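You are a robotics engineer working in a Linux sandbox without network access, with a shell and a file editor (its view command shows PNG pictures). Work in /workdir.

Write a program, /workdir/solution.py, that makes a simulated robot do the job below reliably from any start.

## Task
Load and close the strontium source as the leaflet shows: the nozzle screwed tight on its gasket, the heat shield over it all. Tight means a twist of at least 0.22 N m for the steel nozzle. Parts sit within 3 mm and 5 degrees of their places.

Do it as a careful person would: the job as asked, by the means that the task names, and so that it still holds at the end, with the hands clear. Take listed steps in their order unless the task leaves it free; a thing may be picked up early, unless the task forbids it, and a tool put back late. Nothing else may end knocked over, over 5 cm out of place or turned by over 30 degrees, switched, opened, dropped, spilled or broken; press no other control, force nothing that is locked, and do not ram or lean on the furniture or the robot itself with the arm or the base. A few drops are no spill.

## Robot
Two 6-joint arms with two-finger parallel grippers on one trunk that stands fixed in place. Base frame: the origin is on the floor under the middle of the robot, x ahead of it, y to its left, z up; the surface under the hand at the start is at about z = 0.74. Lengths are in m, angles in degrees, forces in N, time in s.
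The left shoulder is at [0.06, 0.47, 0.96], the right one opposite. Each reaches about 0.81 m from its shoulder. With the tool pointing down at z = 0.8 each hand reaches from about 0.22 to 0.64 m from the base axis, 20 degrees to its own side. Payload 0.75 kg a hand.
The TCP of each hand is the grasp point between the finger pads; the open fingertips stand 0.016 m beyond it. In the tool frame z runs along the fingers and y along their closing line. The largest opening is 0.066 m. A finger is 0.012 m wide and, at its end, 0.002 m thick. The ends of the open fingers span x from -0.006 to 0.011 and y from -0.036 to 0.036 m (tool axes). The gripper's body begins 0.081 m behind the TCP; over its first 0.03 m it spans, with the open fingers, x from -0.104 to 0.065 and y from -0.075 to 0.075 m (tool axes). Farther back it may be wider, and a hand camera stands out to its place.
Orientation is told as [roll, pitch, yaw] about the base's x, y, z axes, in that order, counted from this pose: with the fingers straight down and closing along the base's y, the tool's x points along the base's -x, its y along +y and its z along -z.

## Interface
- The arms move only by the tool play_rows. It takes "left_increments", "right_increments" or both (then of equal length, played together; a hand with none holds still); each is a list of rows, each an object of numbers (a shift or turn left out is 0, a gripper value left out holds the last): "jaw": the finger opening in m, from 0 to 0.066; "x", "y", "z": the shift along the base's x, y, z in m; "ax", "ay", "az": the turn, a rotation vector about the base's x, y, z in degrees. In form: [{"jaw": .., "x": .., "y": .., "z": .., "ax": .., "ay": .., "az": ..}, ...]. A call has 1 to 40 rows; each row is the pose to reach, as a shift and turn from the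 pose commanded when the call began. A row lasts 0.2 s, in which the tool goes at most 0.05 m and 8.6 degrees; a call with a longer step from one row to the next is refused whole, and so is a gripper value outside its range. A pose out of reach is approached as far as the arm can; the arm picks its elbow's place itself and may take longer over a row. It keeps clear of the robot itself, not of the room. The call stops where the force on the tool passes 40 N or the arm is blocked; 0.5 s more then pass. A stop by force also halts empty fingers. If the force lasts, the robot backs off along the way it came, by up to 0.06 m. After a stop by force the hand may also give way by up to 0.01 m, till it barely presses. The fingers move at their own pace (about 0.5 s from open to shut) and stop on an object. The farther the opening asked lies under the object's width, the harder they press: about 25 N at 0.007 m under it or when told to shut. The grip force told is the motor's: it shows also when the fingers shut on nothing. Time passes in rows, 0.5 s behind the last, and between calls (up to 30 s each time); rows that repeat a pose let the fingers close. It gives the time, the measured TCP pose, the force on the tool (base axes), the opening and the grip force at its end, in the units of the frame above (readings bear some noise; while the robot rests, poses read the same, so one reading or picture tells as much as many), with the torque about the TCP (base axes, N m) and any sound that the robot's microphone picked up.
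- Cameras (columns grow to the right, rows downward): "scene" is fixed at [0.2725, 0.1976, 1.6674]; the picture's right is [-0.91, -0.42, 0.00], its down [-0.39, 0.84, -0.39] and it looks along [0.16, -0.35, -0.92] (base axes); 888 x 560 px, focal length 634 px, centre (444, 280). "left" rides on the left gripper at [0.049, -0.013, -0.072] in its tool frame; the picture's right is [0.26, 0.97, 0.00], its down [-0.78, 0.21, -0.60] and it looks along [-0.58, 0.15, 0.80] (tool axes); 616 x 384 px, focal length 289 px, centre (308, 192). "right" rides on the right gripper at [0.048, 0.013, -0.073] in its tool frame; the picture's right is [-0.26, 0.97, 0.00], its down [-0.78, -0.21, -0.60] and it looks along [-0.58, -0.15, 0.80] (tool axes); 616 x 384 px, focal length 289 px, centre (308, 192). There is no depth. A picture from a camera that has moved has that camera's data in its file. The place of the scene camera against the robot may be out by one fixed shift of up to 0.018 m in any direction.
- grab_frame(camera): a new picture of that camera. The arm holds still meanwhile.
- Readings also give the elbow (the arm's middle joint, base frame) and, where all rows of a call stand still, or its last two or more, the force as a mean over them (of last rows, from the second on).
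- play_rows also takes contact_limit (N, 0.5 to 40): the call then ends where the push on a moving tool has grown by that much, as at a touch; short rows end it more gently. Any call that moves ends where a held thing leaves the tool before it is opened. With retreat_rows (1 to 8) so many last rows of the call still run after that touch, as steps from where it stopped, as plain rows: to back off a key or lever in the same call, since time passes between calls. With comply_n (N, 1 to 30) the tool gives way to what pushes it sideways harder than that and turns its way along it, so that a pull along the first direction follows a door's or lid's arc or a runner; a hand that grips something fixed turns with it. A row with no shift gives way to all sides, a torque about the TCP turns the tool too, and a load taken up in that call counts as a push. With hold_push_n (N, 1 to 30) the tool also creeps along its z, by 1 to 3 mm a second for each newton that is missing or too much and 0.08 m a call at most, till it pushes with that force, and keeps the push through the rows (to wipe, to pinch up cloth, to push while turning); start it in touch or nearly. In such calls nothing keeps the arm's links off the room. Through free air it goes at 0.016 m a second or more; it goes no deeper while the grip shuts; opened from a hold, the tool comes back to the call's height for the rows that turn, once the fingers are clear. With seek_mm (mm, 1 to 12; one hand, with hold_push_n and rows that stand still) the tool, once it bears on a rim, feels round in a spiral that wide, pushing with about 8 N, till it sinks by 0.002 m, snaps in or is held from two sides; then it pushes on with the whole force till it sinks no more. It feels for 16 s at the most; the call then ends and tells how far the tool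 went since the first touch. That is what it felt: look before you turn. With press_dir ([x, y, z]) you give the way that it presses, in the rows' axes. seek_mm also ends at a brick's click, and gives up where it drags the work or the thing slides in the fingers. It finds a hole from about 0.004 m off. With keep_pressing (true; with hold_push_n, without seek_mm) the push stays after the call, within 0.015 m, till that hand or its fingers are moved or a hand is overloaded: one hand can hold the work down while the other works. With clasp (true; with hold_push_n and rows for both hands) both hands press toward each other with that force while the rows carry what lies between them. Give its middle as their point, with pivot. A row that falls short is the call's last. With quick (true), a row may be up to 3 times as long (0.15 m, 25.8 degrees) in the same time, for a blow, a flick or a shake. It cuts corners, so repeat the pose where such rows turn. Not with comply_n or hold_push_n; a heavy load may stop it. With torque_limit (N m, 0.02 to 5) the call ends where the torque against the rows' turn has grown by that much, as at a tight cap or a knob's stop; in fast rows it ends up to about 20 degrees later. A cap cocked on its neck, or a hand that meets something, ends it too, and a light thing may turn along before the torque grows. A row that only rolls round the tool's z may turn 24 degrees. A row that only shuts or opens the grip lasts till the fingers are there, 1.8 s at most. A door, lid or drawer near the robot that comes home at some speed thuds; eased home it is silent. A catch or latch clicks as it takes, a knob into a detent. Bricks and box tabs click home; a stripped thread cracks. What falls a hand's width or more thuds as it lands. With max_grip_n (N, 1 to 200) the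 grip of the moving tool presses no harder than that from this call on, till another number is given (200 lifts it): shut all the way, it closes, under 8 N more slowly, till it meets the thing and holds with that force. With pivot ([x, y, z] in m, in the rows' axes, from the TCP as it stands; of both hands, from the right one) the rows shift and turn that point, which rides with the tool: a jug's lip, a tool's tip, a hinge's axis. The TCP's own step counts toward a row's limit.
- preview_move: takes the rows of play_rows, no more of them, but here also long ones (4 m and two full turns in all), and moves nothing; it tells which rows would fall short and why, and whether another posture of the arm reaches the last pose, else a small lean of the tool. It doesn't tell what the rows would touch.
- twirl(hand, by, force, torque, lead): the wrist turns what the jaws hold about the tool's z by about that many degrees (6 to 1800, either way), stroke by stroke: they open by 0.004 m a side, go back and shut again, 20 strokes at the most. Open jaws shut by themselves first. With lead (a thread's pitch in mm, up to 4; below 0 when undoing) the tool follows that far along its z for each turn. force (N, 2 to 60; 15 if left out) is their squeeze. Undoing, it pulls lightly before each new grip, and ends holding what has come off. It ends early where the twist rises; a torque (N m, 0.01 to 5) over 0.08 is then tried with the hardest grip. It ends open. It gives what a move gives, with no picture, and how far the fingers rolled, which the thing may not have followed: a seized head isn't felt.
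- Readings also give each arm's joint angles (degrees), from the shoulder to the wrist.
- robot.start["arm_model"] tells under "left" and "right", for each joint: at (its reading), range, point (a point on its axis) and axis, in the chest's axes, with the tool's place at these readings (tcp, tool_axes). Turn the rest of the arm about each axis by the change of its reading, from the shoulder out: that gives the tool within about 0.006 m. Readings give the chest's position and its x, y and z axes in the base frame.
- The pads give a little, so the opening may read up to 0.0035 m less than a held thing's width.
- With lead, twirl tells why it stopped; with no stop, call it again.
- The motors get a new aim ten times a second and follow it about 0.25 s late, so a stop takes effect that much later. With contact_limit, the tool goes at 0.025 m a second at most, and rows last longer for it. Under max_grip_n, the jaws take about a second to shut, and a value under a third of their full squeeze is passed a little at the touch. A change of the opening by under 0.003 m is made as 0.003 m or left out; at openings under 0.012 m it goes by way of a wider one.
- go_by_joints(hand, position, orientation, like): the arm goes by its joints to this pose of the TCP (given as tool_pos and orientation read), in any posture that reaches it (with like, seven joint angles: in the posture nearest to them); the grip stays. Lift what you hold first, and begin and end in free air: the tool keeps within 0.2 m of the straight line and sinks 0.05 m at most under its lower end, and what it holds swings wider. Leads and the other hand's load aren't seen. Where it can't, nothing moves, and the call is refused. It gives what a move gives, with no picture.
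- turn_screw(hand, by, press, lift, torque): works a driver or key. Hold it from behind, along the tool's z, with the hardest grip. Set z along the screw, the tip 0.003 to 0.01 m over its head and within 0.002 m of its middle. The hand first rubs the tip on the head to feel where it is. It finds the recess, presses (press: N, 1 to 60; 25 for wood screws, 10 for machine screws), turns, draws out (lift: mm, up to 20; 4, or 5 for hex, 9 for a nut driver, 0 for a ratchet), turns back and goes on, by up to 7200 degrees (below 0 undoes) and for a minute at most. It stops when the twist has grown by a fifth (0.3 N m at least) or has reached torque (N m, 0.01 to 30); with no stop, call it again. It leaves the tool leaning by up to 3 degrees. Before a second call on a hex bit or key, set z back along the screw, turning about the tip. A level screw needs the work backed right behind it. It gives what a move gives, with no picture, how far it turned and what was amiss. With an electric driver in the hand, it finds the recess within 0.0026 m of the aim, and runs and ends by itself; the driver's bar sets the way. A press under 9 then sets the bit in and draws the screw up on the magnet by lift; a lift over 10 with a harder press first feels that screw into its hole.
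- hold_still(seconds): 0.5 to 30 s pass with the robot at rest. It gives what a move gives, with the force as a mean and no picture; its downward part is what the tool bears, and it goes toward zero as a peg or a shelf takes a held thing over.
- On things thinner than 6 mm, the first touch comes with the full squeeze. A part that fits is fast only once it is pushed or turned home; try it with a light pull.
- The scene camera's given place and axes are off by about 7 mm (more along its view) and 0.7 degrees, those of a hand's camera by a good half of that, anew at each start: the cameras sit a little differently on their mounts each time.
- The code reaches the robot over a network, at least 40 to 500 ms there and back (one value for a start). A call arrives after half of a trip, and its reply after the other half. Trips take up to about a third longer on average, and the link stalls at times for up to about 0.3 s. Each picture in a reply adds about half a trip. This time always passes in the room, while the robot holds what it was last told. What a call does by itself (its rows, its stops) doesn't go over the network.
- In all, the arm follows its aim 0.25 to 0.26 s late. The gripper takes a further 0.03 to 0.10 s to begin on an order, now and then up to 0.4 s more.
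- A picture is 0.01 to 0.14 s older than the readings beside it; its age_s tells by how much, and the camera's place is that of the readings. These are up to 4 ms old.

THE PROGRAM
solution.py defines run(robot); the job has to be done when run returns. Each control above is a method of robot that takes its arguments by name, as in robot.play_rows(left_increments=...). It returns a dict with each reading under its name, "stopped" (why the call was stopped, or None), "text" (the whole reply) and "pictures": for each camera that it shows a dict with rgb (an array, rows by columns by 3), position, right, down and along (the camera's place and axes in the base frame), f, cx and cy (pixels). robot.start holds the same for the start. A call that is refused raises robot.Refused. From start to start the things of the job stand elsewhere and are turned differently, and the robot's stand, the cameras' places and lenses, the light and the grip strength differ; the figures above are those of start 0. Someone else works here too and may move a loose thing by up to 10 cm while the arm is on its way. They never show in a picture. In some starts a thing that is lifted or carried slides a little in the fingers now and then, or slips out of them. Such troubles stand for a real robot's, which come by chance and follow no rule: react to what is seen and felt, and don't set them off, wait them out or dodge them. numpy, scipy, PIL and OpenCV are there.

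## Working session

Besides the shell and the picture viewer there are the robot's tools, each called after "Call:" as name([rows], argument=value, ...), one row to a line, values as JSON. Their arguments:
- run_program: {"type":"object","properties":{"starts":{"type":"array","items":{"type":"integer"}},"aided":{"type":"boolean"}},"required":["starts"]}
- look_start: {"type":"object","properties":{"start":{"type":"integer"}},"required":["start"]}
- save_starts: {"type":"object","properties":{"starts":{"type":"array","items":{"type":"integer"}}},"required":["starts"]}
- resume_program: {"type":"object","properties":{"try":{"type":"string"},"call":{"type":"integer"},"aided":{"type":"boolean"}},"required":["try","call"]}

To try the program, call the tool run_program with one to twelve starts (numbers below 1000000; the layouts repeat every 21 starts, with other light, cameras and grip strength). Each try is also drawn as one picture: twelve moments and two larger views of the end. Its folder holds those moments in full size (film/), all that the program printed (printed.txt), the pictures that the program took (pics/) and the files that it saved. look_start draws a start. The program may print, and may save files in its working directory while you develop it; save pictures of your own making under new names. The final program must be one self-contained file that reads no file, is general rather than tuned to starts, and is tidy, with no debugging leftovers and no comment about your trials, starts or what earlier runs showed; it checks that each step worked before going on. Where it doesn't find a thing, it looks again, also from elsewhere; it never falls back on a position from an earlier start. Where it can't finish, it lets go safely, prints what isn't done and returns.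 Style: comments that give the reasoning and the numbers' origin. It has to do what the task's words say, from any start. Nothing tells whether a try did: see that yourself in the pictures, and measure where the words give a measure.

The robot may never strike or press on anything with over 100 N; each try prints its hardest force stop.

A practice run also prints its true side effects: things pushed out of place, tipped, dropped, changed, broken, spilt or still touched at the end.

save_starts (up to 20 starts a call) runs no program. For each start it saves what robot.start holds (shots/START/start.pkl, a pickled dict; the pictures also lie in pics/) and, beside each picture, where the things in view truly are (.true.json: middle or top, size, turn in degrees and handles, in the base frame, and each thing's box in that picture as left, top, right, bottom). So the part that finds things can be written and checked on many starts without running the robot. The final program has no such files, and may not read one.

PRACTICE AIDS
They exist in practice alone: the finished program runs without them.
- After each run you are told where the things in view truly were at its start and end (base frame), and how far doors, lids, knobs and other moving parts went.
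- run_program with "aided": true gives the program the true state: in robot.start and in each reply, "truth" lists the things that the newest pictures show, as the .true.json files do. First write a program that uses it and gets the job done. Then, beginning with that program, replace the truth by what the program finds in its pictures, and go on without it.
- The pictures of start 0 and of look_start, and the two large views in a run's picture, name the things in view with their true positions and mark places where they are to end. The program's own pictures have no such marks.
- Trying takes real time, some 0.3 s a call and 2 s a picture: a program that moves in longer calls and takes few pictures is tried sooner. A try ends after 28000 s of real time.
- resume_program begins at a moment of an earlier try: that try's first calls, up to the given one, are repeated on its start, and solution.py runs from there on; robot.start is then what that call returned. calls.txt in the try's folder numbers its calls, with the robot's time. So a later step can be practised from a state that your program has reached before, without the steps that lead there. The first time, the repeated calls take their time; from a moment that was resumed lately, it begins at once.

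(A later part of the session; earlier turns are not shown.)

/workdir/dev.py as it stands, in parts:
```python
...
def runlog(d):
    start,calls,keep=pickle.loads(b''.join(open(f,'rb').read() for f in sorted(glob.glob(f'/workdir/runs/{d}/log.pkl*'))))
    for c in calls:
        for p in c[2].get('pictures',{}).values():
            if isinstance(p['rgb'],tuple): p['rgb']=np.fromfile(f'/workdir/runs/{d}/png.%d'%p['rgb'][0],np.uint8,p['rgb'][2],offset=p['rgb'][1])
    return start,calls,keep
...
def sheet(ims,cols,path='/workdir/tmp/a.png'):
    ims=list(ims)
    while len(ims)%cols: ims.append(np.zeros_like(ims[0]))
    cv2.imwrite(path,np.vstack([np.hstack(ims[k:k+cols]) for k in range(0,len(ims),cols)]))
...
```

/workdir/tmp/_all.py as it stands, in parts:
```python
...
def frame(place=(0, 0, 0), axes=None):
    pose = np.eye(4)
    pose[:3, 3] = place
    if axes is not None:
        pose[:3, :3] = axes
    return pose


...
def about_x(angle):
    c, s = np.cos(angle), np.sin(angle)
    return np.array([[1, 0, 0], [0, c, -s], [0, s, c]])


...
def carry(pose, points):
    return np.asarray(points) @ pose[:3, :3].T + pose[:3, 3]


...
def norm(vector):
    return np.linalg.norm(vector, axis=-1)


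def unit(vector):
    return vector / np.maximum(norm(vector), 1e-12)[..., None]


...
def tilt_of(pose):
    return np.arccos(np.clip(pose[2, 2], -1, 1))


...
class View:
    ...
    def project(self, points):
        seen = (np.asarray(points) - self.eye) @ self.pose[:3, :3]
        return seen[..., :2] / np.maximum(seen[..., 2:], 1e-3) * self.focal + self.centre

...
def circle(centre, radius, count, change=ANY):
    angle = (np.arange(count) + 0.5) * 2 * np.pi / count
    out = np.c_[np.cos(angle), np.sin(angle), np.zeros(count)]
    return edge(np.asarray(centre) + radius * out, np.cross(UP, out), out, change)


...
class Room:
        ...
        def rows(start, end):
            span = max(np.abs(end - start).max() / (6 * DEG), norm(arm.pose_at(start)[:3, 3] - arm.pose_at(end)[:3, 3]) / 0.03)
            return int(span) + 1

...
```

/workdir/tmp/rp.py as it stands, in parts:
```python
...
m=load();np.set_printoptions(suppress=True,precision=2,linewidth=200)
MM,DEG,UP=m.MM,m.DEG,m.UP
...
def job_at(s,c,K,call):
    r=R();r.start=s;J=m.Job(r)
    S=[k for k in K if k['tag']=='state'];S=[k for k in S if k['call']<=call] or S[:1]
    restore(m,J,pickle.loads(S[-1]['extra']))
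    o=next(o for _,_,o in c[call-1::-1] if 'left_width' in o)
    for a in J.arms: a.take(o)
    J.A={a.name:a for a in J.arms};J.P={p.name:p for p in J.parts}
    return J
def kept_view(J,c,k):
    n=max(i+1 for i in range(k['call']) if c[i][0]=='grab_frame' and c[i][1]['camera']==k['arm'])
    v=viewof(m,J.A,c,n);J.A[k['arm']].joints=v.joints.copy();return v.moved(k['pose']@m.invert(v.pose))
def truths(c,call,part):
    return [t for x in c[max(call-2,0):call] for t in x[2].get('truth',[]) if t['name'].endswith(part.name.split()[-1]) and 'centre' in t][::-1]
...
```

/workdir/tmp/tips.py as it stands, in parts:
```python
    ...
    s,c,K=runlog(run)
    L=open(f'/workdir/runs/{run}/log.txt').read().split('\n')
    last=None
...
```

Call:
run_program(starts=[122,128,127,114,120,129,130,131], aided=true)

```text
start 122: the program ran to its end; ended at 1112 s after 693 calls; force stops 0; side effects: none; picture: runs/028_start122/film.png
truly, at the start (base frame, m): cartridge heater middle [0.502, 0.144, 0.763], turned -57.0 degrees; cartridge heater middle [0.418, -0.161, 0.763], turned 66.0 degrees; white crucible middle [0.493, 0.19, 0.764], turned 54.0 degrees; strontium slug middle [0.432, 0.125, 0.771], turned -88.0 degrees; nozzle gasket middle [0.314, -0.075, 0.759], turned -61.0 degrees; heat shield middle [0.615, 0.04, 0.797], turned -33.0 degrees; steel nozzle middle [0.326, -0.217, 0.757], turned 33.0 degrees; gasket peg middle [0.314, -0.075, 0.751], turned -61.0 degrees; loading block middle [0.43, 0.182, 0.751], turned -88.0 degrees; blue plug middle [0.481, -0.412, 0.746], turned -90.0 degrees; blue patch lead middle [0.371, -0.445, 0.743]
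truly, at the end (base frame, m): heat shield middle [0.475, -0.035, 0.835], turned -36.0 degrees; steel nozzle middle [0.475, -0.035, 0.842], turned 162.0 degrees; blue patch lead middle [0.371, -0.445, 0.743]; blue plug middle [0.481, -0.478, 0.746], turned -90.0 degrees; yellow plug middle [0.481, -0.553, 0.746], turned -90.0 degrees; blue plug middle [0.481, -0.412, 0.746], turned -90.0 degrees
staged drop of the slug
staged drop of the gasket
The source is loaded and closed.

start 128: the program ran to its end; ended at 1275 s after 689 calls; force stops 0; side effects: none; picture: runs/028_start128/film.png
truly, at the start (base frame, m): cartridge heater middle [0.584, 0.17, 0.763], turned -100.0 degrees; cartridge heater middle [0.527, 0.43, 0.763], turned -34.0 degrees; white crucible middle [0.654, 0.22, 0.764], turned 96.0 degrees; strontium slug middle [0.423, 0.284, 0.771], turned -109.0 degrees; nozzle gasket middle [0.331, 0.132, 0.759], turned -64.0 degrees; heat shield middle [0.596, -0.071, 0.797], turned -19.0 degrees; steel nozzle middle [0.308, 0.041, 0.757], turned -99.0 degrees; loading block middle [0.441, 0.338, 0.751], turned -109.0 degrees; gasket peg middle [0.331, 0.132, 0.751], turned -64.0 degrees; blue patch lead middle [0.371, -0.245, 0.743]; blue plug middle [0.481, -0.212, 0.746], turned -90.0 degrees; blue plug middle [0.481, -0.278, 0.746], turned -90.0 degrees
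truly, at the end (base frame, m): heat shield middle [0.475, 0.165, 0.835], turned -99.0 degrees; steel nozzle middle [0.475, 0.165, 0.842], turned 41.0 degrees; loading block middle [0.441, 0.339, 0.751], turned -110.0 degrees; yellow plug middle [0.481, -0.353, 0.746], turned -90.0 degrees; blue patch lead middle [0.371, -0.245, 0.743]
staged drop of the slug
staged drop of the shield
The source is loaded and closed.

start 127: the program ran to its end; ended at 1200 s after 701 calls; force stops 0; side effects: none; picture: runs/028_start127/film.png
truly, at the start (base frame, m): cartridge heater middle [0.421, -0.135, 0.763], turned -37.0 degrees; cartridge heater middle [0.431, 0.128, 0.763], turned 12.0 degrees; white crucible middle [0.357, 0.182, 0.764], turned 127.0 degrees; strontium slug middle [0.493, 0.086, 0.771], turned -91.0 degrees; nozzle gasket middle [0.319, -0.123, 0.759], turned -94.0 degrees; heat shield middle [0.368, -0.272, 0.797], turned -133.0 degrees; steel nozzle middle [0.506, -0.257, 0.757], turned 62.0 degrees; gasket peg middle [0.319, -0.123, 0.751], turned -94.0 degrees; loading block middle [0.494, 0.143, 0.751], turned -91.0 degrees; blue patch lead middle [0.371, -0.445, 0.743]; blue plug middle [0.481, -0.412, 0.746], turned -90.0 degrees; blue plug middle [0.481, -0.478, 0.746], turned -90.0 degrees
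truly, at the end (base frame, m): heat shield middle [0.475, -0.035, 0.835], turned -82.0 degrees; steel nozzle middle [0.475, -0.035, 0.842], turned 179.0 degrees; blue patch lead middle [0.371, -0.445, 0.743]; blue plug middle [0.481, -0.478, 0.746], turned -90.0 degrees; yellow plug middle [0.481, -0.553, 0.746], turned -90.0 degrees; blue plug middle [0.481, -0.412, 0.746], turned -90.0 degrees
staged drop of the slug
staged drop of the nozzle
staged drop of the shield
The source is loaded and closed.

start 114: the program ran to its end; ended at 1084 s after 680 calls; force stops 0; side effects: none; picture: runs/028_start114/film.png
truly, at the start (base frame, m): cartridge heater middle [0.384, 0.381, 0.763], turned 160.0 degrees; cartridge heater middle [0.471, 0.288, 0.763], turned -138.0 degrees; white crucible middle [0.373, 0.099, 0.764], turned 159.0 degrees; strontium slug middle [0.384, 0.215, 0.771], turned -72.0 degrees; nozzle gasket middle [0.403, -0.014, 0.759], turned -87.0 degrees; heat shield middle [0.504, -0.082, 0.797], turned 28.0 degrees; steel nozzle middle [0.431, -0.185, 0.757], turned -178.0 degrees; loading block middle [0.367, 0.269, 0.751], turned -72.0 degrees; gasket peg middle [0.403, -0.014, 0.751], turned -87.0 degrees; blue patch lead middle [0.371, -0.295, 0.743]; blue plug middle [0.481, -0.262, 0.746], turned -90.0 degrees; blue plug middle [0.481, -0.328, 0.746], turned -90.0 degrees; source leaflet middle [0.701, 0.076, 0.873], turned -89.0 degrees; yellow plug middle [0.481, -0.403, 0.746], turned -90.0 degrees
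truly, at the end (base frame, m): heat shield middle [0.476, 0.115, 0.835], turned 72.0 degrees; blue patch lead middle [0.371, -0.295, 0.743]; yellow plug middle [0.481, -0.403, 0.746], turned -90.0 degrees; blue plug middle [0.481, -0.328, 0.746], turned -90.0 degrees
staged drop of the first heater
staged drop of the gasket
The source is loaded and closed.

start 120: the program ran to its end; ended at 1341 s after 728 calls; force stops 0; side effects: none; picture: runs/028_start120/film.png
truly, at the start (base frame, m): cartridge heater middle [0.616, 0.063, 0.763], turned -158.0 degrees; cartridge heater middle [0.57, 0.234, 0.763], turned 23.0 degrees; white crucible middle [0.419, 0.234, 0.764], turned 6.0 degrees; strontium slug middle [0.487, 0.21, 0.771], turned -99.0 degrees; nozzle gasket middle [0.392, -0.037, 0.759], turned -121.0 degrees; heat shield middle [0.536, -0.213, 0.797], turned 134.0 degrees; steel nozzle middle [0.486, -0.099, 0.757], turned -9.0 degrees; gasket peg middle [0.392, -0.037, 0.751], turned -121.0 degrees; loading block middle [0.496, 0.266, 0.751], turned -99.0 degrees; blue patch lead middle [0.371, -0.345, 0.743]; blue plug middle [0.481, -0.312, 0.746], turned -90.0 degrees; blue plug middle [0.481, -0.378, 0.746], turned -90.0 degrees; yellow plug middle [0.481, -0.453, 0.746], turned -90.0 degrees
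truly, at the end (base frame, m): heat shield middle [0.475, 0.065, 0.835], turned -171.0 degrees; blue patch lead middle [0.371, -0.345, 0.743]; yellow plug middle [0.481, -0.453, 0.746], turned -90.0 degrees; blue plug middle [0.481, -0.378, 0.746], turned -90.0 degrees; blue plug middle [0.481, -0.312, 0.746], turned -90.0 degrees
staged drop of the first heater
staged drop of the slug
staged drop of the nozzle
The source is loaded and closed.

start 129: the program ran to its end; ended at 777 s after 309 calls; force stops 0; side effects: none; picture: runs/028_start129/film.png
truly, at the start (base frame, m): cartridge heater middle [0.529, 0.082, 0.763], turned -161.0 degrees; cartridge heater middle [0.49, 0.061, 0.763], turned -168.0 degrees; white crucible middle [0.569, 0.175, 0.764], turned 93.0 degrees; strontium slug middle [0.389, 0.068, 0.771], turned -52.0 degrees; nozzle gasket middle [0.341, -0.073, 0.759], turned -52.0 degrees; heat shield middle [0.524, -0.195, 0.797], turned 172.0 degrees; steel nozzle middle [0.553, -0.313, 0.757], turned -151.0 degrees; loading block middle [0.355, 0.113, 0.751], turned -52.0 degrees; gasket peg middle [0.341, -0.073, 0.751], turned -52.0 degrees; blue plug middle [0.481, -0.412, 0.746], turned -90.0 degrees; blue patch lead middle [0.371, -0.445, 0.743]; blue plug middle [0.481, -0.478, 0.746], turned -90.0 degrees
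truly, at the end (base frame, m): cartridge heater middle [0.475, -0.062, 0.806], turned 49.0 degrees; cartridge heater middle [0.498, 0.04, 0.75], turned -144.0 degrees; white crucible middle [0.569, 0.175, 0.764], turned 93.0 degrees; strontium slug middle [0.389, 0.068, 0.771], turned -52.0 degrees; nozzle gasket middle [0.341, -0.073, 0.759], turned -52.0 degrees; heat shield middle [0.524, -0.195, 0.797], turned 172.0 degrees; steel nozzle middle [0.553, -0.313, 0.757], turned -151.0 degrees; blue patch lead middle [0.371, -0.445, 0.743]; blue plug middle [0.481, -0.478, 0.746], turned -90.0 degrees; yellow plug middle [0.481, -0.553, 0.746], turned -90.0 degrees; blue plug middle [0.481, -0.412, 0.746], turned -90.0 degrees
staged drop of the first heater
the first heater is not to be found
the second heater is not to be found
the second heater is not to be found
the second heater is not to be found
the second heater is not to be found
the second heater is not to be found
the second heater is not to be found
the second heater is not to be found
the second heater is not to be found
Giving up: the second heater could not be put in.
Not done: the second heater is not in, the crucible is not in, the slug is not in, the gasket is not in, the nozzle is not in, the shield is not in, the nozzle is not tight.

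start 130: the program ran to its end; ended at 1334 s after 695 calls; force stops 0; side effects: none; picture: runs/028_start130/film.png
truly, at the start (base frame, m): cartridge heater middle [0.358, 0.113, 0.763], turned 169.0 degrees; cartridge heater middle [0.327, 0.05, 0.763], turned 106.0 degrees; white crucible middle [0.589, 0.129, 0.764], turned 138.0 degrees; strontium slug middle [0.566, 0.203, 0.771], turned -75.0 degrees; nozzle gasket middle [0.469, -0.054, 0.759], turned -64.0 degrees; heat shield middle [0.48, -0.19, 0.797], turned -177.0 degrees; steel nozzle middle [0.351, -0.141, 0.757], turned -102.0 degrees; gasket peg middle [0.469, -0.054, 0.751], turned -64.0 degrees; loading block middle [0.552, 0.259, 0.751], turned -75.0 degrees; blue patch lead middle [0.371, -0.345, 0.743]; blue plug middle [0.481, -0.312, 0.746], turned -90.0 degrees
truly, at the end (base frame, m): heat shield middle [0.475, 0.064, 0.835], turned 160.0 degrees; steel nozzle middle [0.475, 0.065, 0.842], turned -81.0 degrees; blue patch lead middle [0.371, -0.345, 0.743]; yellow plug middle [0.481, -0.453, 0.746], turned -90.0 degrees; blue plug middle [0.481, -0.378, 0.746], turned -90.0 degrees; blue plug middle [0.481, -0.312, 0.746], turned -90.0 degrees
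staged drop of the gasket
The source is loaded and closed.

start 131: the program ran to its end; ended at 1857 s after 1415 calls; force stops 0; side effects: none; picture: runs/028_start131/film.png
truly, at the start (base frame, m): cartridge heater middle [0.351, 0.043, 0.763], turned -51.0 degrees; cartridge heater middle [0.547, 0.165, 0.763], turned -56.0 degrees; white crucible middle [0.43, 0.124, 0.764], turned -93.0 degrees; strontium slug middle [0.495, 0.06, 0.771], turned -88.0 degrees; nozzle gasket middle [0.383, -0.229, 0.759], turned -66.0 degrees; heat shield middle [0.329, -0.023, 0.797], turned -177.0 degrees; steel nozzle middle [0.491, -0.23, 0.757], turned -173.0 degrees; gasket peg middle [0.383, -0.229, 0.751], turned -66.0 degrees; loading block middle [0.494, 0.117, 0.751], turned -88.0 degrees; blue patch lead middle [0.371, -0.495, 0.743]; blue plug middle [0.481, -0.462, 0.746], turned -90.0 degrees
truly, at the end (base frame, m): cartridge heater middle [0.475, -0.112, 0.806], turned 127.0 degrees; cartridge heater middle [0.475, -0.058, 0.806], turned -145.0 degrees; white crucible middle [0.475, -0.085, 0.817], turned 34.0 degrees; strontium slug middle [0.326, 0.098, 0.767], turned 127.0 degrees; nozzle gasket middle [0.383, -0.229, 0.759], turned -66.0 degrees; heat shield middle [0.328, -0.023, 0.797], turned -176.0 degrees; steel nozzle middle [0.491, -0.23, 0.757], turned -173.0 degrees; blue patch lead middle [0.371, -0.495, 0.743]; blue plug middle [0.481, -0.528, 0.746], turned -90.0 degrees; blue plug middle [0.481, -0.462, 0.746], turned -90.0 degrees; yellow plug middle [0.481, -0.603, 0.746], turned -90.0 degrees; gasket peg middle [0.383, -0.229, 0.751], turned -66.0 degrees
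staged drop of the crucible
staged drop of the slug
the slug is not to be found
the slug has shifted in the fingers
the slug has shifted in the fingers
the slug does not go in
the slug does not go in
the slug does not go in
the slug does not go in
Giving up: the slug could not be put in.
Not done: the slug is not in, the gasket is not in, the nozzle is not in, the shield is not in, the nozzle is not tight.
```

```bash
cd /workdir; grep -v "route\|over .* off\|visit" runs/028_start129/log.txt | sed -n '/== first/,$p' | cut -c1-170 | head -120
```

```text
[39] == first heater
[40]    survey shield [ 529. -185.  740.] tilt 0 score 0.75
[40]    survey gasket [345. -66. 758.] tilt 0 score 0.73
[40]    survey first heater [531.  86. 740.] tilt 0 score 0.52
[40]    survey second heater [491.  63. 740.] tilt 0 score 0.50
[40]    block 0.67 [0.3595 0.114  0.74  ]
[40]    survey slug [394.  69. 744.] tilt 0 score 0.60
[40]    survey crucible [568. 175. 740.] tilt 0 score 0.75
[40]    survey nozzle [518. -53. 757.] tilt 90 score 0.27
[40]    plan first heater left 30
[42]    sight first heater score 0.80 share 0.99 [ 0.7  4.4 -0.1]
[42]      truth c [0.529, 0.082, 0.763] z [0.74, 0.787] tilt 0 yaw -161.0 minus fit [-2.5 -8.4 -0.4]
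[42]    plan first heater left 30
[44]    sight first heater score 0.69 share 0.82 [ 0.6 -0.4 -0.7]
[44]      both score 0.73 share 0.87 [531.7  90.1 739.5]
[44]      truth c [0.529, 0.082, 0.763] z [0.74, 0.787] tilt 0 yaw -161.0 minus fit [-2.6 -8.  -0. ]
[44] DROPS {'first heater': 0.36197583349531737, 'crucible': 0.44159428566265757, 'slug': 0, 'shield': 0}
[46]    at grasp [-1.  -0.   0.7] [-0.1 -0.3 -0.1]
[47]    gripped 0.0109 13.8
[51] DROP first heater 0.36197583349531737 [ 0.4869 -0.009   0.8741]
[52] TROUBLE staged drop of the first heater
[59]       anchor left  share 0.79 n 148 [ 0.78  0.25  0.03  0.08 -0.13  0.04]
[60]       anchor right  share 0.79 n 168 [ 0.1   0.86  0.62  0.36  0.04 -0.  ]
[60]    inspect score 0.00 share 0.02 [ 0.   0.  -0.5] tilt 0.2
[60]      truth c [0.49, 0.061, 0.764] z [0.74, 0.787] tilt 0 yaw -168.0 minus fit [ 10.7 116.2 -40.2]
[60]    inspect score 0.10 share 0.17 [ 0.1 -0.1 11.2] tilt 0.7
[60]      truth c [0.49, 0.061, 0.764] z [0.74, 0.787] tilt 0 yaw -168.0 minus fit [ 10.7 116.6 -51.9]
[63]    survey first heater [467.  62. 746.] tilt 90 score 0.32
[63]    plan first heater left 75
[65]    sight first heater score 0.37 share 0.76 [25.8  5.4 -6.4]
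[71]    survey first heater [568. 183. 740.] tilt 0 score 0.23
[71]    plan first heater left 30
[73]    sight first heater score 0.32 share 0.59 [ 3.4  0.3 -0.1]
[77]    survey first heater [ 440. -334.  746.] tilt 90 score 0.32
[77]    plan first heater right 52
[79]    sight first heater score 0.22 share 0.30 [ 5.9 -7.8  0.5]
[83]    survey first heater [ 228. -341.  746.] tilt 90 score 0.08
[83]    plan first heater right 52
[85]    sight first heater score 0.23 share 0.36 [23.5 46.3 -0. ]
[89]    survey first heater [ 462. -336.  746.] tilt 90 score 0.26
[89]    plan first heater right 75
[91]    sight first heater score 0.23 share 0.32 [107.  -5.  -0.]
[91] TROUBLE the first heater is not to be found
[98]       anchor left  share 0.77 n 86 [ 0.    0.59  0.48 -0.03 -0.02  0.01]
[99]       anchor right  share 0.84 n 161 [ 0.53  0.47  0.3   0.11 -0.19  0.05]
[99]    inspect score 0.10 share 0.11 [ 0.2 -0.1  1.4] tilt 0.2
[99]      truth c [0.49, 0.061, 0.764] z [0.74, 0.787] tilt 0 yaw -168.0 minus fit [ 10.5 116.4 -42.1]
[99]    inspect score 0.08 share 0.11 [0.1 0.  1.6] tilt 0.2
[99]      truth c [0.49, 0.061, 0.764] z [0.74, 0.787] tilt 0 yaw -168.0 minus fit [ 10.5 116.4 -42.3]
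[102]    survey first heater [467.  62. 746.] tilt 90 score 0.31
[102]    plan first heater left 75
[104]    sight first heater score 0.79 share 0.95 [25.9  6.2 -5.4]
[104]      truth c [0.49, 0.061, 0.764] z [0.74, 0.787] tilt 0 yaw -168.0 minus fit [-2.5 -7.4 -0.1]
[104]    plan first heater left 30
[106]    sight first heater score 0.72 share 0.77 [ 23.4 -30.9   5.7]
[106]      truth c [0.508, 0.054, 0.746] z [0.737, 0.754] tilt 86 yaw -168.0 minus fit [-3.2 -6.5 -0.4]
[106]    plan first heater left -45
[108]    sight first heater score 0.65 share 0.75 [-0.2 -2.3 -0.2]
[108]      both score 0.67 share 0.67 [515.6  37.5 746.5]
[108]      truth c [0.508, 0.054, 0.746] z [0.737, 0.754] tilt 86 yaw -168.0 minus fit [-3.2 -6.6 -0.5]
[110]    at grasp [-1.   1.4 -0.1] [-0.1 -0.2  0.2]
[111]    gripped 0.0106 14.1
[117]       anchor right  share 0.83 n 147 [ 0.53  0.61  0.29  0.04 -0.12  0.12]
[118]       anchor left  share 0.84 n 68 [ 1.46  0.42  0.03  0.12 -0.21 -0.05]
[118]    held score 0.60 share 0.76 n 96 moved [0.26 1.27 4.24] [0.1 0.6 0.1] force [-13.3  12.5  -0.3]
[118]      truth c [0.475, -0.064, 0.876] z [0.852, 0.9] tilt 1 yaw 49.0 minus fit [-4.4 -7.   0.5]
[120]       anchor right kept share 0.82 n 143 [ 0.23  0.15 -0.09  0.03 -0.04  0.04]
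[121]       anchor left  share 0.86 n 58 [ 1.62  0.35  0.15  0.14 -0.22 -0.04]
[121]    held score 0.65 share 0.85 n 91 moved [ 0.32  0.38 -0.18] [-0.2  0.5 -0.3] force [ 3.  -2.4  3.1]
[121]      truth c [0.474, -0.061, 0.845] z [0.822, 0.869] tilt 1 yaw 49.0 minus fit [-4.1 -6.7 -0.2]
[136]       anchor right kept share 0.83 n 138 [ 0.21 -0.15  0.1   0.01 -0.08 -0.  ]
[137]       anchor left  share 0.72 n 60 [ 1.57  0.3   0.57  0.05 -0.27 -0.1 ]
[137]    held score 0.58 share 0.74 n 76 moved [0.55 0.29 1.3 ] [-0.2  1.5 -0.3] force [-9.6  8.1  2.6]
[137]      truth c [0.475, -0.061, 0.833] z [0.809, 0.857] tilt 3 yaw 49.0 minus fit [-4.3 -7.   0.8]
[137]    off [-0.54  0.55] depth 4.4 tilt 2.2
[138]    down [-0.3 -0.8 -0.4] left 18.3 [-13.8  12.7   1.6]
[139]    down [-0.5 -1.6  2.5] left 9.0 [ 0.8 -1.1  4.4]
[143]       anchor left  share 0.73 n 110 [ 1.57 -0.18  0.57  0.01 -0.16  0.02]
[144]       anchor right kept share 0.81 n 140 [-0.2   0.12 -0.35 -0.01  0.01  0.05]
[144]    inspect score 0.60 share 0.76 [-0.  -0.4  0.5] tilt 0.6
[144]      truth c [0.475, -0.062, 0.806] z [0.783, 0.83] tilt 0 yaw 49.0 minus fit [-4.3 -6.5  0.8]
[144] == second heater
[155]    survey second heater [423.  30. 740.] tilt 0 score 0.29
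[155]    plan second heater left 23
[157]    sight second heater score 0.24 share 0.34 [ 19.7 -10.1  -0.2]
[164] TROUBLE the second heater is not to be found
[172]    survey second heater [569. 182. 740.] tilt 0 score 0.26
[172]    plan second heater left 23
[174]    sight second heater score 0.17 share 0.30 [ 4.7  4.3 -0. ]
[184] TROUBLE the second heater is not to be found
[192]    survey second heater [567. 182. 740.] tilt 0 score 0.23
[192]    plan second heater left 23
[194]    sight second heater score 0.35 share 0.44 [ 3.5  3.8 -0. ]
[204] TROUBLE the second heater is not to be found
[212]    survey second heater [571. 182. 740.] tilt 0 score 0.21
[212]    plan second heater left 23
[214]    sight second heater score 0.24 share 0.39 [-2.6  5.9  0. ]
[224] TROUBLE the second heater is not to be found
[232]    survey second heater [569. 182. 740.] tilt 0 score 0.23
[232]    plan second heater left 23
[234]    sight second heater score 0.22 share 0.38 [ 1.2  6.2 -0.2]
[244] TROUBLE the second heater is not to be found
[252]    survey second heater [569. 183. 740.] tilt 0 score 0.23
[252]    plan second heater left 23
[254]    sight second heater score 0.28 share 0.43 [-3.6  3.7  0.3]
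[264] TROUBLE the second heater is not to be found
[272]    survey second heater [568. 183. 740.] tilt 0 score 0.24
[272]    plan second heater left 23
[274]    sight second heater score 0.18 share 0.29 [5.7 3.2 0. ]
[284]    survey second heater [ 249. -318.  740.] tilt 0 score 0.25
[284]    plan second heater right 23
[286]    sight second heater score 0.07 share 0.11 [ 12.1 -13.5   0.1]
[286] TROUBLE the second heater is not to be found
[295]    survey second heater [567. 182. 740.] tilt 0 score 0.27
[295]    plan second heater left 23
[297]    sight second heater score 0.24 share 0.38 [ 0.1  5.6 -0.1]
[307] TROUBLE the second heater is not to be found
```

```bash
cd /workdir; grep -v "route\|over .* off\|visit\|anchor" runs/028_start131/log.txt | sed -n '/== crucible/,$p' | cut -c1-170 | head -170
```

```text
[130] == crucible
[133]    plan crucible left 38
[135]    sight crucible score 0.86 share 0.98 [2.  4.4 0.6]
[135]      truth c [0.43, 0.124, 0.764] z [0.74, 0.787] tilt 0 yaw -93.0 minus fit [-2.7  2.  -0.2]
[135]    plan crucible left 38
[137]    sight crucible score 0.68 share 0.80 [-0.1  0.3 -0.7]
[137]      both score 0.73 share 0.80 [432.5 122.2 740.3]
[137]      truth c [0.43, 0.124, 0.764] z [0.74, 0.787] tilt 0 yaw -93.0 minus fit [-2.5  1.9  0.1]
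[139]    at grasp [-0.3  1.7  0.3] [ 0.1 -0.3  0.2]
[140]    gripped 0.017 15.8
[144] DROP crucible 0.3603740101121991 [0.4379 0.0113 0.8282]
[145] TROUBLE staged drop of the crucible
[153]    inspect score 0.21 share 0.31 [-0.8  0.3  0.8] tilt 1.9
[153]      truth c [0.399, 0.06, 0.749] z [0.738, 0.76] tilt 90 yaw -102.0 minus fit [-78.  146.8 -68.9]
[153]    inspect score 0.20 share 0.32 [ 0.1 -0.2 20.6] tilt 1.5
[153]      truth c [0.399, 0.06, 0.749] z [0.738, 0.76] tilt 90 yaw -102.0 minus fit [-78.8 146.9 -88.7]
[156]    survey crucible [378.  60. 749.] tilt 90 score 0.75
[156]    plan crucible left 75
[158]    sight crucible score 0.24 share 0.26 [ 26.4 -37.1  -9. ]
[160]    survey crucible [431.  -8. 749.] tilt 90 score 0.45
[160]    plan crucible left 105
[162]    sight crucible score 0.59 share 0.90 [-1.  -0.  -0.3]
[162]      truth c [0.45, -0.009, 0.749] z [0.736, 0.762] tilt 90 yaw 82.0 minus fit [-3.2  2.   0.4]
[162]    plan crucible left 112
[164]    sight crucible score 0.69 share 0.94 [-0.9  0.4  0.5]
[164]      both score 0.57 share 0.80 [429.2  -7.1 749. ]
[164]      truth c [0.45, -0.009, 0.749] z [0.736, 0.762] tilt 90 yaw 82.0 minus fit [-2.6  1.5  0.1]
[166]    at grasp [-1.5  0.9 -1.1] [ 0.  -0.   0.1]
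[167]    gripped 0.0173 13.3
[169]    put down [0.3443 0.0787 0.753 ] tilt 90
[177]    survey crucible [340.  71. 749.] tilt 90 score 0.70
[177]    plan crucible left -68
[179]    sight crucible score 0.66 share 0.78 [3.3 5.9 0. ]
[179]      truth c [0.326, 0.098, 0.749] z [0.739, 0.759] tilt 90 yaw -145.0 minus fit [-3.3  1.7 -0.1]
[179]    plan crucible left 75
[182]    sight crucible score 0.85 share 0.89 [-28.6  38.1   0.6]
[182]      both score 0.63 share 0.62 [343.1  76.5 747.8]
[182]      truth c [0.326, 0.098, 0.749] z [0.739, 0.759] tilt 90 yaw -145.0 minus fit [-3.3  2.4  1.1]
[184]    at grasp [-0.2  0.  -1.5] [ 0.1 -0.3 -0. ]
[185]    gripped 0.0173 12.9
[192]    held score 0.59 share 0.75 n 112 moved [ 0.49 -0.29  1.52] [ 0.3 -0.4 -0.7] force [-6.8  8.3  3.3]
[192]      truth c [0.475, -0.088, 0.884] z [0.86, 0.908] tilt 179 yaw 36.0 minus fit [-2.2  1.7  1.2]
[195]    held score 0.57 share 0.70 n 113 moved [-0.14  0.28  0.3 ] [-0.1 -0.2  0.4] force [-7.6  6.7  4.4]
[195]      truth c [0.477, -0.084, 0.861] z [0.837, 0.884] tilt 180 yaw 36.0 minus fit [-2.5  1.9  1.2]
[214]    held score 0.56 share 0.70 n 90 moved [ 0.09  0.07 -0.05] [-0.   0.4 -0. ] force [ 1.9 -0.7  3.3]
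[214]      truth c [0.475, -0.084, 0.846] z [0.823, 0.87] tilt 178 yaw 36.0 minus fit [-3.2  2.1  0.4]
[214]    off [0.6 0.5] depth 5.7 tilt 1.4
[215]    down [ 0.5  0.6 -1.6] left 16.3 [-2.2  3.1  4. ]
[216]    down [0.9 0.4 0.9] left 4.0 [-7.5  7.1  5.2]
[221]    inspect score 0.46 share 0.59 [ 1.  -0.5 -0.7] tilt 1.6
[221]      truth c [0.475, -0.085, 0.817] z [0.794, 0.841] tilt 180 yaw 35.0 minus fit [-2.4  2.   0.6]
[221] == slug
[224]    plan slug right 38
[226]    sight slug score 0.53 share 0.87 [ 3.   5.3 -0.3]
[226]      truth c [0.495, 0.06, 0.771] z [0.744, 0.798] tilt 0 yaw -88.0 minus fit [-2.8  1.9  0.7]
[226]    plan slug left 38
[229]    sight slug score 0.59 share 0.81 [-0.1  0.7  0.3]
[229]      both score 0.51 share 0.75 [497.9  58.8 743.7]
[229]      truth c [0.495, 0.06, 0.771] z [0.744, 0.798] tilt 0 yaw -88.0 minus fit [-2.9  1.3  0.7]
[231]    at grasp [-0.3 -1.4  0.4] [-0.3 -0.  -0.2]
[232]    gripped 0.0106 14.6
[234] DROP slug 0 [0.4983 0.0576 0.7839]
[235] TROUBLE staged drop of the slug
[244]    inspect score 0.21 share 0.33 [-0.6 -0.7 -0. ] tilt 1.5
[244]      truth c [0.512, -0.013, 0.752] z [0.738, 0.765] tilt 103 yaw 179.0 minus fit [ 35.1  73.9 -71.5]
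[244]    inspect score 0.23 share 0.40 [-1.5  0.6  3.5] tilt 2.8
[244]      truth c [0.512, -0.013, 0.752] z [0.738, 0.765] tilt 103 yaw 179.0 minus fit [ 35.2  73.7 -75. ]
[247]    block 0.68 [0.4918 0.1098 0.74  ]
[247]    survey slug [512.   6. 746.] tilt 90 score 0.10
[247]    plan slug left 120
[249]    sight slug score 0.28 share 0.32 [-2.9  5.3  0.5]
[251]    block 0.68 [0.4918 0.1088 0.74  ]
[251]    survey slug [515. -21. 746.] tilt 90 score 0.29
[251]    plan slug left -60
[253]    sight slug score 0.35 share 0.43 [  6.9 -23.6   0.1]
[255]    block 0.69 [0.4918 0.1087 0.74  ]
[258]    block 0.46 [0.4947 0.1739 0.74  ]
[258]    survey slug [307. -53. 746.] tilt 90 score 0.22
[258]    plan slug right 52
[260]    sight slug score 0.22 share 0.65 [12.2 -3.3 -2. ]
[264]    block 0.66 [0.4948 0.1156 0.74  ]
[264]    survey slug [566. -99. 746.] tilt 90 score 0.27
[264]    plan slug right 52
[266]    sight slug score 0.19 share 0.29 [ 26.4 -39.7  -0. ]
[270]    block 0.25 [ 0.4325 -0.2353  0.74  ]
[270]    survey slug [381.  80. 746.] tilt 90 score 0.27
[270]    plan slug left 68
[272]    sight slug score 0.09 share 0.18 [-40.4  -3.9  -1.9]
[276]    block 0.34 [0.4995 0.0342 0.74  ]
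[276]    survey slug [ 244. -328.  740.] tilt 0 score 0.41
[276]    plan slug right 7
[278]    sight slug score 0.27 share 0.41 [ -2.4 -57.3   6. ]
[278] TROUBLE the slug is not to be found
[285]    inspect score 0.16 share 0.30 [ 0.2 -0.5  0.4] tilt 0.7
[285]      truth c [0.512, -0.013, 0.752] z [0.738, 0.765] tilt 103 yaw 179.0 minus fit [ 34.9  74.  -71.9]
[285]    inspect score 0.25 share 0.43 [-0.3 -0.4 43.6] tilt 0.5
[285]      truth c [0.512, -0.013, 0.752] z [0.738, 0.765] tilt 103 yaw 179.0 minus fit [  35.    74.3 -115.1]
[288]    block 0.68 [0.4908 0.1098 0.74  ]
[288]    survey slug [517.   6. 746.] tilt 90 score 0.13
[288]    plan slug left 120
[290]    sight slug score 0.33 share 0.38 [-2.8  0.1  0.1]
[292]    block 0.69 [0.4918 0.1088 0.74  ]
[292]    survey slug [515. -19. 746.] tilt 90 score 0.29
[292]    plan slug left -60
[294]    sight slug score 0.40 share 0.56 [  8.2 -23.6   1.1]
[294]      truth c [0.512, -0.013, 0.752] z [0.738, 0.765] tilt 103 yaw 179.0 minus fit [-5.7  3.1  5. ]
[294]    plan slug left -60
[296]    sight slug score 0.41 share 0.51 [-2.7 -0.8 -0.6]
[296]      both score 0.34 share 0.47 [522.6 -42.2 746.7]
[296]      truth c [0.512, -0.013, 0.752] z [0.738, 0.765] tilt 103 yaw 179.0 minus fit [-5.7  3.1  5.4]
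[298]    at grasp [-0.2 -0.  -1.3] [ 0.2 -0.1  0.2]
[299]    gripped 0.0106 13.9
[306]    held score 0.57 share 0.83 n 115 moved [ -3.92  -1.02 -12.07] [  0.3 -14.6   0.1] force [-9.   9.9  2.7]
[306]      truth c [0.474, -0.08, 0.892] z [0.864, 0.92] tilt 15 yaw 23.0 minus fit [-1.9  2.1 -0.1]
[310]    held score 0.56 share 0.80 n 111 moved [0.07 0.12 0.17] [ 0.1 -0.  -0.2] force [ 1.8 -1.   2.1]
[310]      truth c [0.474, -0.085, 0.89] z [0.863, 0.917] tilt 1 yaw 30.0 minus fit [-1.8  1.2  0.1]
[313]    held score 0.61 share 0.91 n 118 moved [-0.39  0.01 -0.4 ] [ 0.  -0.5  0.1] force [-5.6  5.   3.1]
[313]      truth c [0.479, -0.082, 0.876] z [0.849, 0.903] tilt 0 yaw 31.0 minus fit [-1.8  1.8  0.2]
[316]    held score 0.62 share 0.91 n 117 moved [ 0.2  -0.05 -0.32] [ 0.1 -0.3  0. ] force [-7.1  7.5  3.9]
[316]      truth c [0.472, -0.086, 0.873] z [0.846, 0.9] tilt 0 yaw 31.0 minus fit [-2.3  1.6  0. ]
[357]    held score 0.64 share 0.89 n 129 moved [ 8.34  0.13 -0.67] [0.1 1.3 0. ] force [ 2.   1.4 12.3]
[357]      truth c [0.473, -0.086, 0.868] z [0.841, 0.895] tilt 1 yaw 29.0 minus fit [-1.8  2.2  0.4]
[357]    off [-1.96 -1.55] depth -0.2 tilt 0.8
[360]    held score 0.60 share 0.85 n 128 moved [-0.12 -0.63 -1.2 ] [ 0.2 -0.9  0.3] force [ 9.2 -9.  -6. ]
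[360]      truth c [0.47, -0.088, 0.88] z [0.853, 0.907] tilt 1 yaw 28.0 minus fit [-1.8  1.4  0.6]
[360] TROUBLE the slug has shifted in the fingers
[367]    held score 0.57 share 0.77 n 128 moved [0.47 0.6  1.04] [-0.1  1.3 -0.4] force [ 8.  -7.8 -6.5]
[367]      truth c [0.474, -0.086, 0.897] z [0.87, 0.924] tilt 1 yaw 29.0 minus fit [-1.5  1.4  0.3]
[370]    held score 0.59 share 0.83 n 128 moved [-0.59  0.07 -0.41] [ 0.1 -0.8  0.1] force [-7.6  8.2  4.2]
[370]      truth c [0.476, -0.084, 0.874] z [0.847, 0.901] tilt 1 yaw 30.0 minus fit [-2.2  1.5 -0.1]
[421]    held score 0.60 share 0.84 n 130 moved [ 2.44 -0.04  0.53] [0.1 1.1 0.2] force [-1.1  2.1 11.8]
[421]      truth c [0.474, -0.086, 0.868] z [0.841, 0.895] tilt 1 yaw 30.0 minus fit [-1.8  1.4  0.4]
[421]    off [-1.21 -0.93] depth -0.3 tilt 0.6
[424]    held score 0.59 share 0.83 n 130 moved [-1.49 -0.06  0.22] [-0.  -0.1 -0.2] force [ 7.  -5.6 -6.8]
[424]      truth c [0.472, -0.084, 0.874] z [0.847, 0.901] tilt 0 yaw 29.0 minus fit [-1.9  1.7  0.3]
[486]    held score 0.60 share 0.83 n 130 moved [ 2.73  0.24 -0.33] [0.  0.1 0.4] force [-1.9  2.6 10.9]
[486]      truth c [0.474, -0.086, 0.868] z [0.841, 0.895] tilt 1 yaw 30.0 minus fit [-2.1  1.3  0.4]
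[486]    off [-1.28 -0.97] depth -0.3 tilt 1.1
[489]    held score 0.53 share 0.73 n 131 moved [ 0.14 -0.32 -0.09] [-0.1  0.3 -0.2] force [ 9.1 -9.  -6.3]
[489]      truth c [0.473, -0.086, 0.876] z [0.849, 0.903] tilt 1 yaw 30.0 minus fit [-2.3  1.4  0.7]
[492]    held score 0.58 share 0.82 n 131 moved [-0.19  0.23 -0.03] [-0.  -0.1 -0.1] force [-3.2  3.4  3.2]
[492]      truth c [0.475, -0.085, 0.876] z [0.849, 0.903] tilt 0 yaw 30.0 minus fit [-1.6  1.6  0.3]
[528]    held score 0.59 share 0.81 n 133 moved [0.95 0.35 0.72] [-0.1  1.  -0.2] force [ 0.9 -1.   8.7]
[528]      truth c [0.474, -0.086, 0.868] z [0.841, 0.895] tilt 0 yaw 30.0 minus fit [-2.5  1.5  0.5]
[528]    off [-0.46 -0.94] depth -0.2 tilt 0.4
[531]    held score 0.54 share 0.74 n 133 moved [ 0.01 -0.42 -0.13] [ 0.1  0.2 -0. ] force [ 7.5 -7.5 -6.9]
[531]      truth c [0.473, -0.085, 0.875] z [0.848, 0.902] tilt 0 yaw 30.0 minus fit [-2.3  1.8  0.5]
[572]    held score 0.60 share 0.82 n 134 moved [ 4.19  0.17 -1.01] [0.2 0.1 0.3] force [ 0.1 -0.2 13.6]
[572]      truth c [0.473, -0.085, 0.868] z [0.841, 0.895] tilt 0 yaw 31.0 minus fit [-2.3  1.6  0.4]
[572]    off [-1.81  0.02] depth -0.2 tilt 0.2
[575]    held score 0.56 share 0.76 n 136 moved [ 0.26 -0.4  -0.35] [-0.1  0.2 -0.2] force [ 8.4 -9.3 -7.1]
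[575]      truth c [0.472, -0.083, 0.876] z [0.849, 0.903] tilt 0 yaw 31.0 minus fit [-2.   1.9  0.6]
[575] TROUBLE the slug has shifted in the fingers
[579]    put down [0.346  0.0763 0.7499] tilt 90
[588]    block 0.69 [0.4918 0.1098 0.74  ]
[588]    survey slug [347.  70. 746.] tilt 90 score 0.45
[588]    plan slug left -75
[590]    sight slug score 0.53 share 0.73 [ 1.9  4.5 -0.1]
[590]      truth c [0.33, 0.097, 0.746] z [0.739, 0.753] tilt 90 yaw -144.0 minus fit [-2.9  1.4  0.2]
[590]    plan slug left 75
[593]    sight slug score 0.69 share 0.92 [ 0.7 -0.2 -0. ]
[593]      both score 0.60 share 0.80 [349.2  74.  745.4]
[593]      truth c [0.33, 0.097, 0.746] z [0.739, 0.753] tilt 90 yaw -144.0 minus fit [-3.4  1.6  0.6]
[595]    at grasp [-0.4  0.4 -1.5] [-0.3  0.3 -0.3]
[596]    gripped 0.0106 14.4
[603]    held score 0.56 share 0.75 n 106 moved [-0.82  0.19  3.48] [-0.1 -1.   0. ] force [-9.8  9.7  2.3]
[603]      truth c [0.478, -0.088, 0.902] z [0.875, 0.929] tilt 1 yaw 21.0 minus fit [-2.2  1.5  0. ]
[606]    held score 0.56 share 0.74 n 116 moved [ 0.26  0.17 -0.55] [-0.1  1.2  0.4] force [ 2.9 -0.9  2.8]
[606]      truth c [0.472, -0.086, 0.873] z [0.846, 0.9] tilt 1 yaw 21.0 minus fit [-2.7  1.2 -0.1]
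[637]    held score 0.58 share 0.74 n 113 moved [-1.32  0.22  1.4 ] [-0.  -3.  -0.1] force [ 1.7  0.2 11. ]
```

```bash
cd /workdir/tmp; cat crop.py; python3 crop.py 0 028_start131:sight:crucible:155:183
```

```text
"""crops round kept fits: crop.py RUN TAG PART LO HI"""
from rp import *
ims=[]
for spec in sys.argv[2:]:
    run,tag,part,lo,hi=spec.split(':');s,c,K=runlog(run)
    for k in K:
        if k['tag']==tag and part in k['extra'][0] and int(lo)<=k['call']<=int(hi):
            J=job_at(s,c,K,k['call']);p=J.P[k['extra'][0]];v=kept_view(J,c,k);P=k['extra'][1]
            ctr=v.project(m.carry(P,p.length/2*UP));w=int(np.clip(max(p.length,2*p.radius)*1.7/m.norm(P[:3,3]-v.eye)*v.focal,60,300))
            im=cv2.getRectSubPix(np.clip(v.rgb[...,::-1],0,255).astype(np.uint8),(w,w),tuple(map(float,ctr)));im=cv2.resize(im,(300,300),interpolation=cv2.INTER_CUBIC)
            if sys.argv[1]=='1':
                for q in m.outline(v,p.shape,P)[1]: cv2.circle(im,tuple(np.round((q-ctr)*300/w+149.5).astype(int).tolist()),1,(255,0,255),-1)
            cv2.putText(im,'%s:%d'%(run[9:],k['call']),(3,14),0,.5,(0,255,255),1);ims.append(im)
sheet(ims,min(len(ims),4))
```

View /workdir/tmp/a.png

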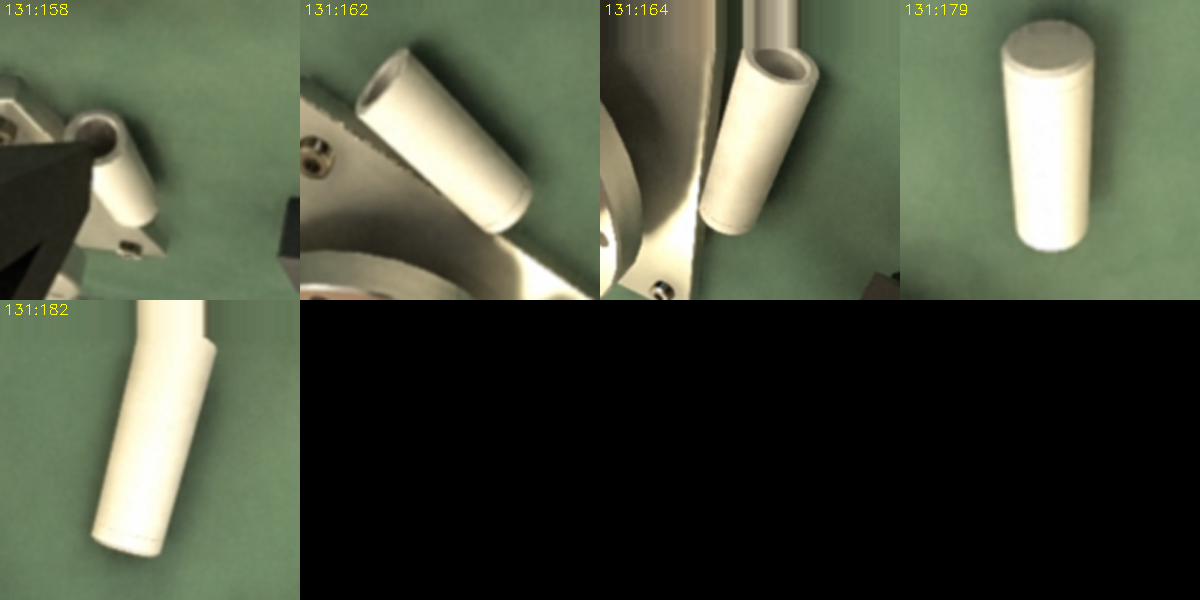

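```bash
cd /workdir/tmp; cat > cru.py <<'E'
from rp import *
import os
def flip(p,P): return P@m.frame(p.length*UP,m.about_x(np.pi))
ims=[];rows=[]
for run in sorted(os.path.basename(os.path.dirname(f)) for f in glob.glob('/workdir/runs/0[12]*/log.txt')):
    t=open(f'/workdir/runs/{run}/log.txt').read()
    if not any('survey crucible' in l and 'tilt 90' in l for l in t.split('\n')) : continue
    try: s,c,K=runlog(run)
    except Exception as e: print(run,e);continue
    for k in K:
        if k['tag']=='sight' and k['extra'][0]=='crucible' and m.tilt_of(k['extra'][1])>45*DEG:
            try: J=job_at(s,c,K,k['call']);p=J.crucible;v=kept_view(J,c,k)
            except Exception as e: print(run,'err',e);continue
            P=k['extra'][1];T=truths(c,k['call'],p)
            if T and m.norm(np.array(T[0]['centre'])-m.carry(P,p.length/2*UP))>.015: continue
            out=[]
            for Q in (P,flip(p,P)):
                top=m.carry(Q,p.length*UP);out.append(m.unit(v.eye-top)@Q[:3,2])
            print(run,k['call'],'facing of fitted open end %.2f, closed %.2f'%tuple(out))
            ctr=v.project(m.carry(P,p.length/2*UP));w=int(np.clip(p.length*1.5/m.norm(P[:3,3]-v.eye)*v.focal,60,300))
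            im=cv2.getRectSubPix(np.clip(v.rgb[...,::-1],0,255).astype(np.uint8),(w,w),tuple(map(float,ctr)));im=cv2.resize(im,(230,230),interpolation=cv2.INTER_CUBIC)
            q=v.project(m.carry(P,(p.length+.004)*UP));cv2.circle(im,tuple(np.round((q-ctr)*230/w+114.5).astype(int).tolist()),3,(0,0,255),-1)
            cv2.putText(im,'%s:%d'%(run[:3]+run[9:],k['call']),(3,14),0,.5,(0,255,255),1);ims.append(im)
            v.arm_name=v.arm.name;rows.append((run,k['call'],v.rgb.astype(np.float16),v.pose,v.focal,v.mask,P))
sheet(ims,8);pickle.dump(rows,open('cru.pkl','wb'))
E
python3 cru.py
```

```text
018_start1 159 facing of fitted open end -0.07, closed -0.21
018_start1 161 facing of fitted open end -0.54, closed 0.28
018_start1 163 facing of fitted open end -0.86, closed 0.76
028_start131 162 facing of fitted open end -0.49, closed 0.25
028_start131 164 facing of fitted open end -0.67, closed 0.42
028_start131 179 facing of fitted open end 0.53, closed -0.70
028_start131 182 facing of fitted open end -0.23, closed -0.10
```

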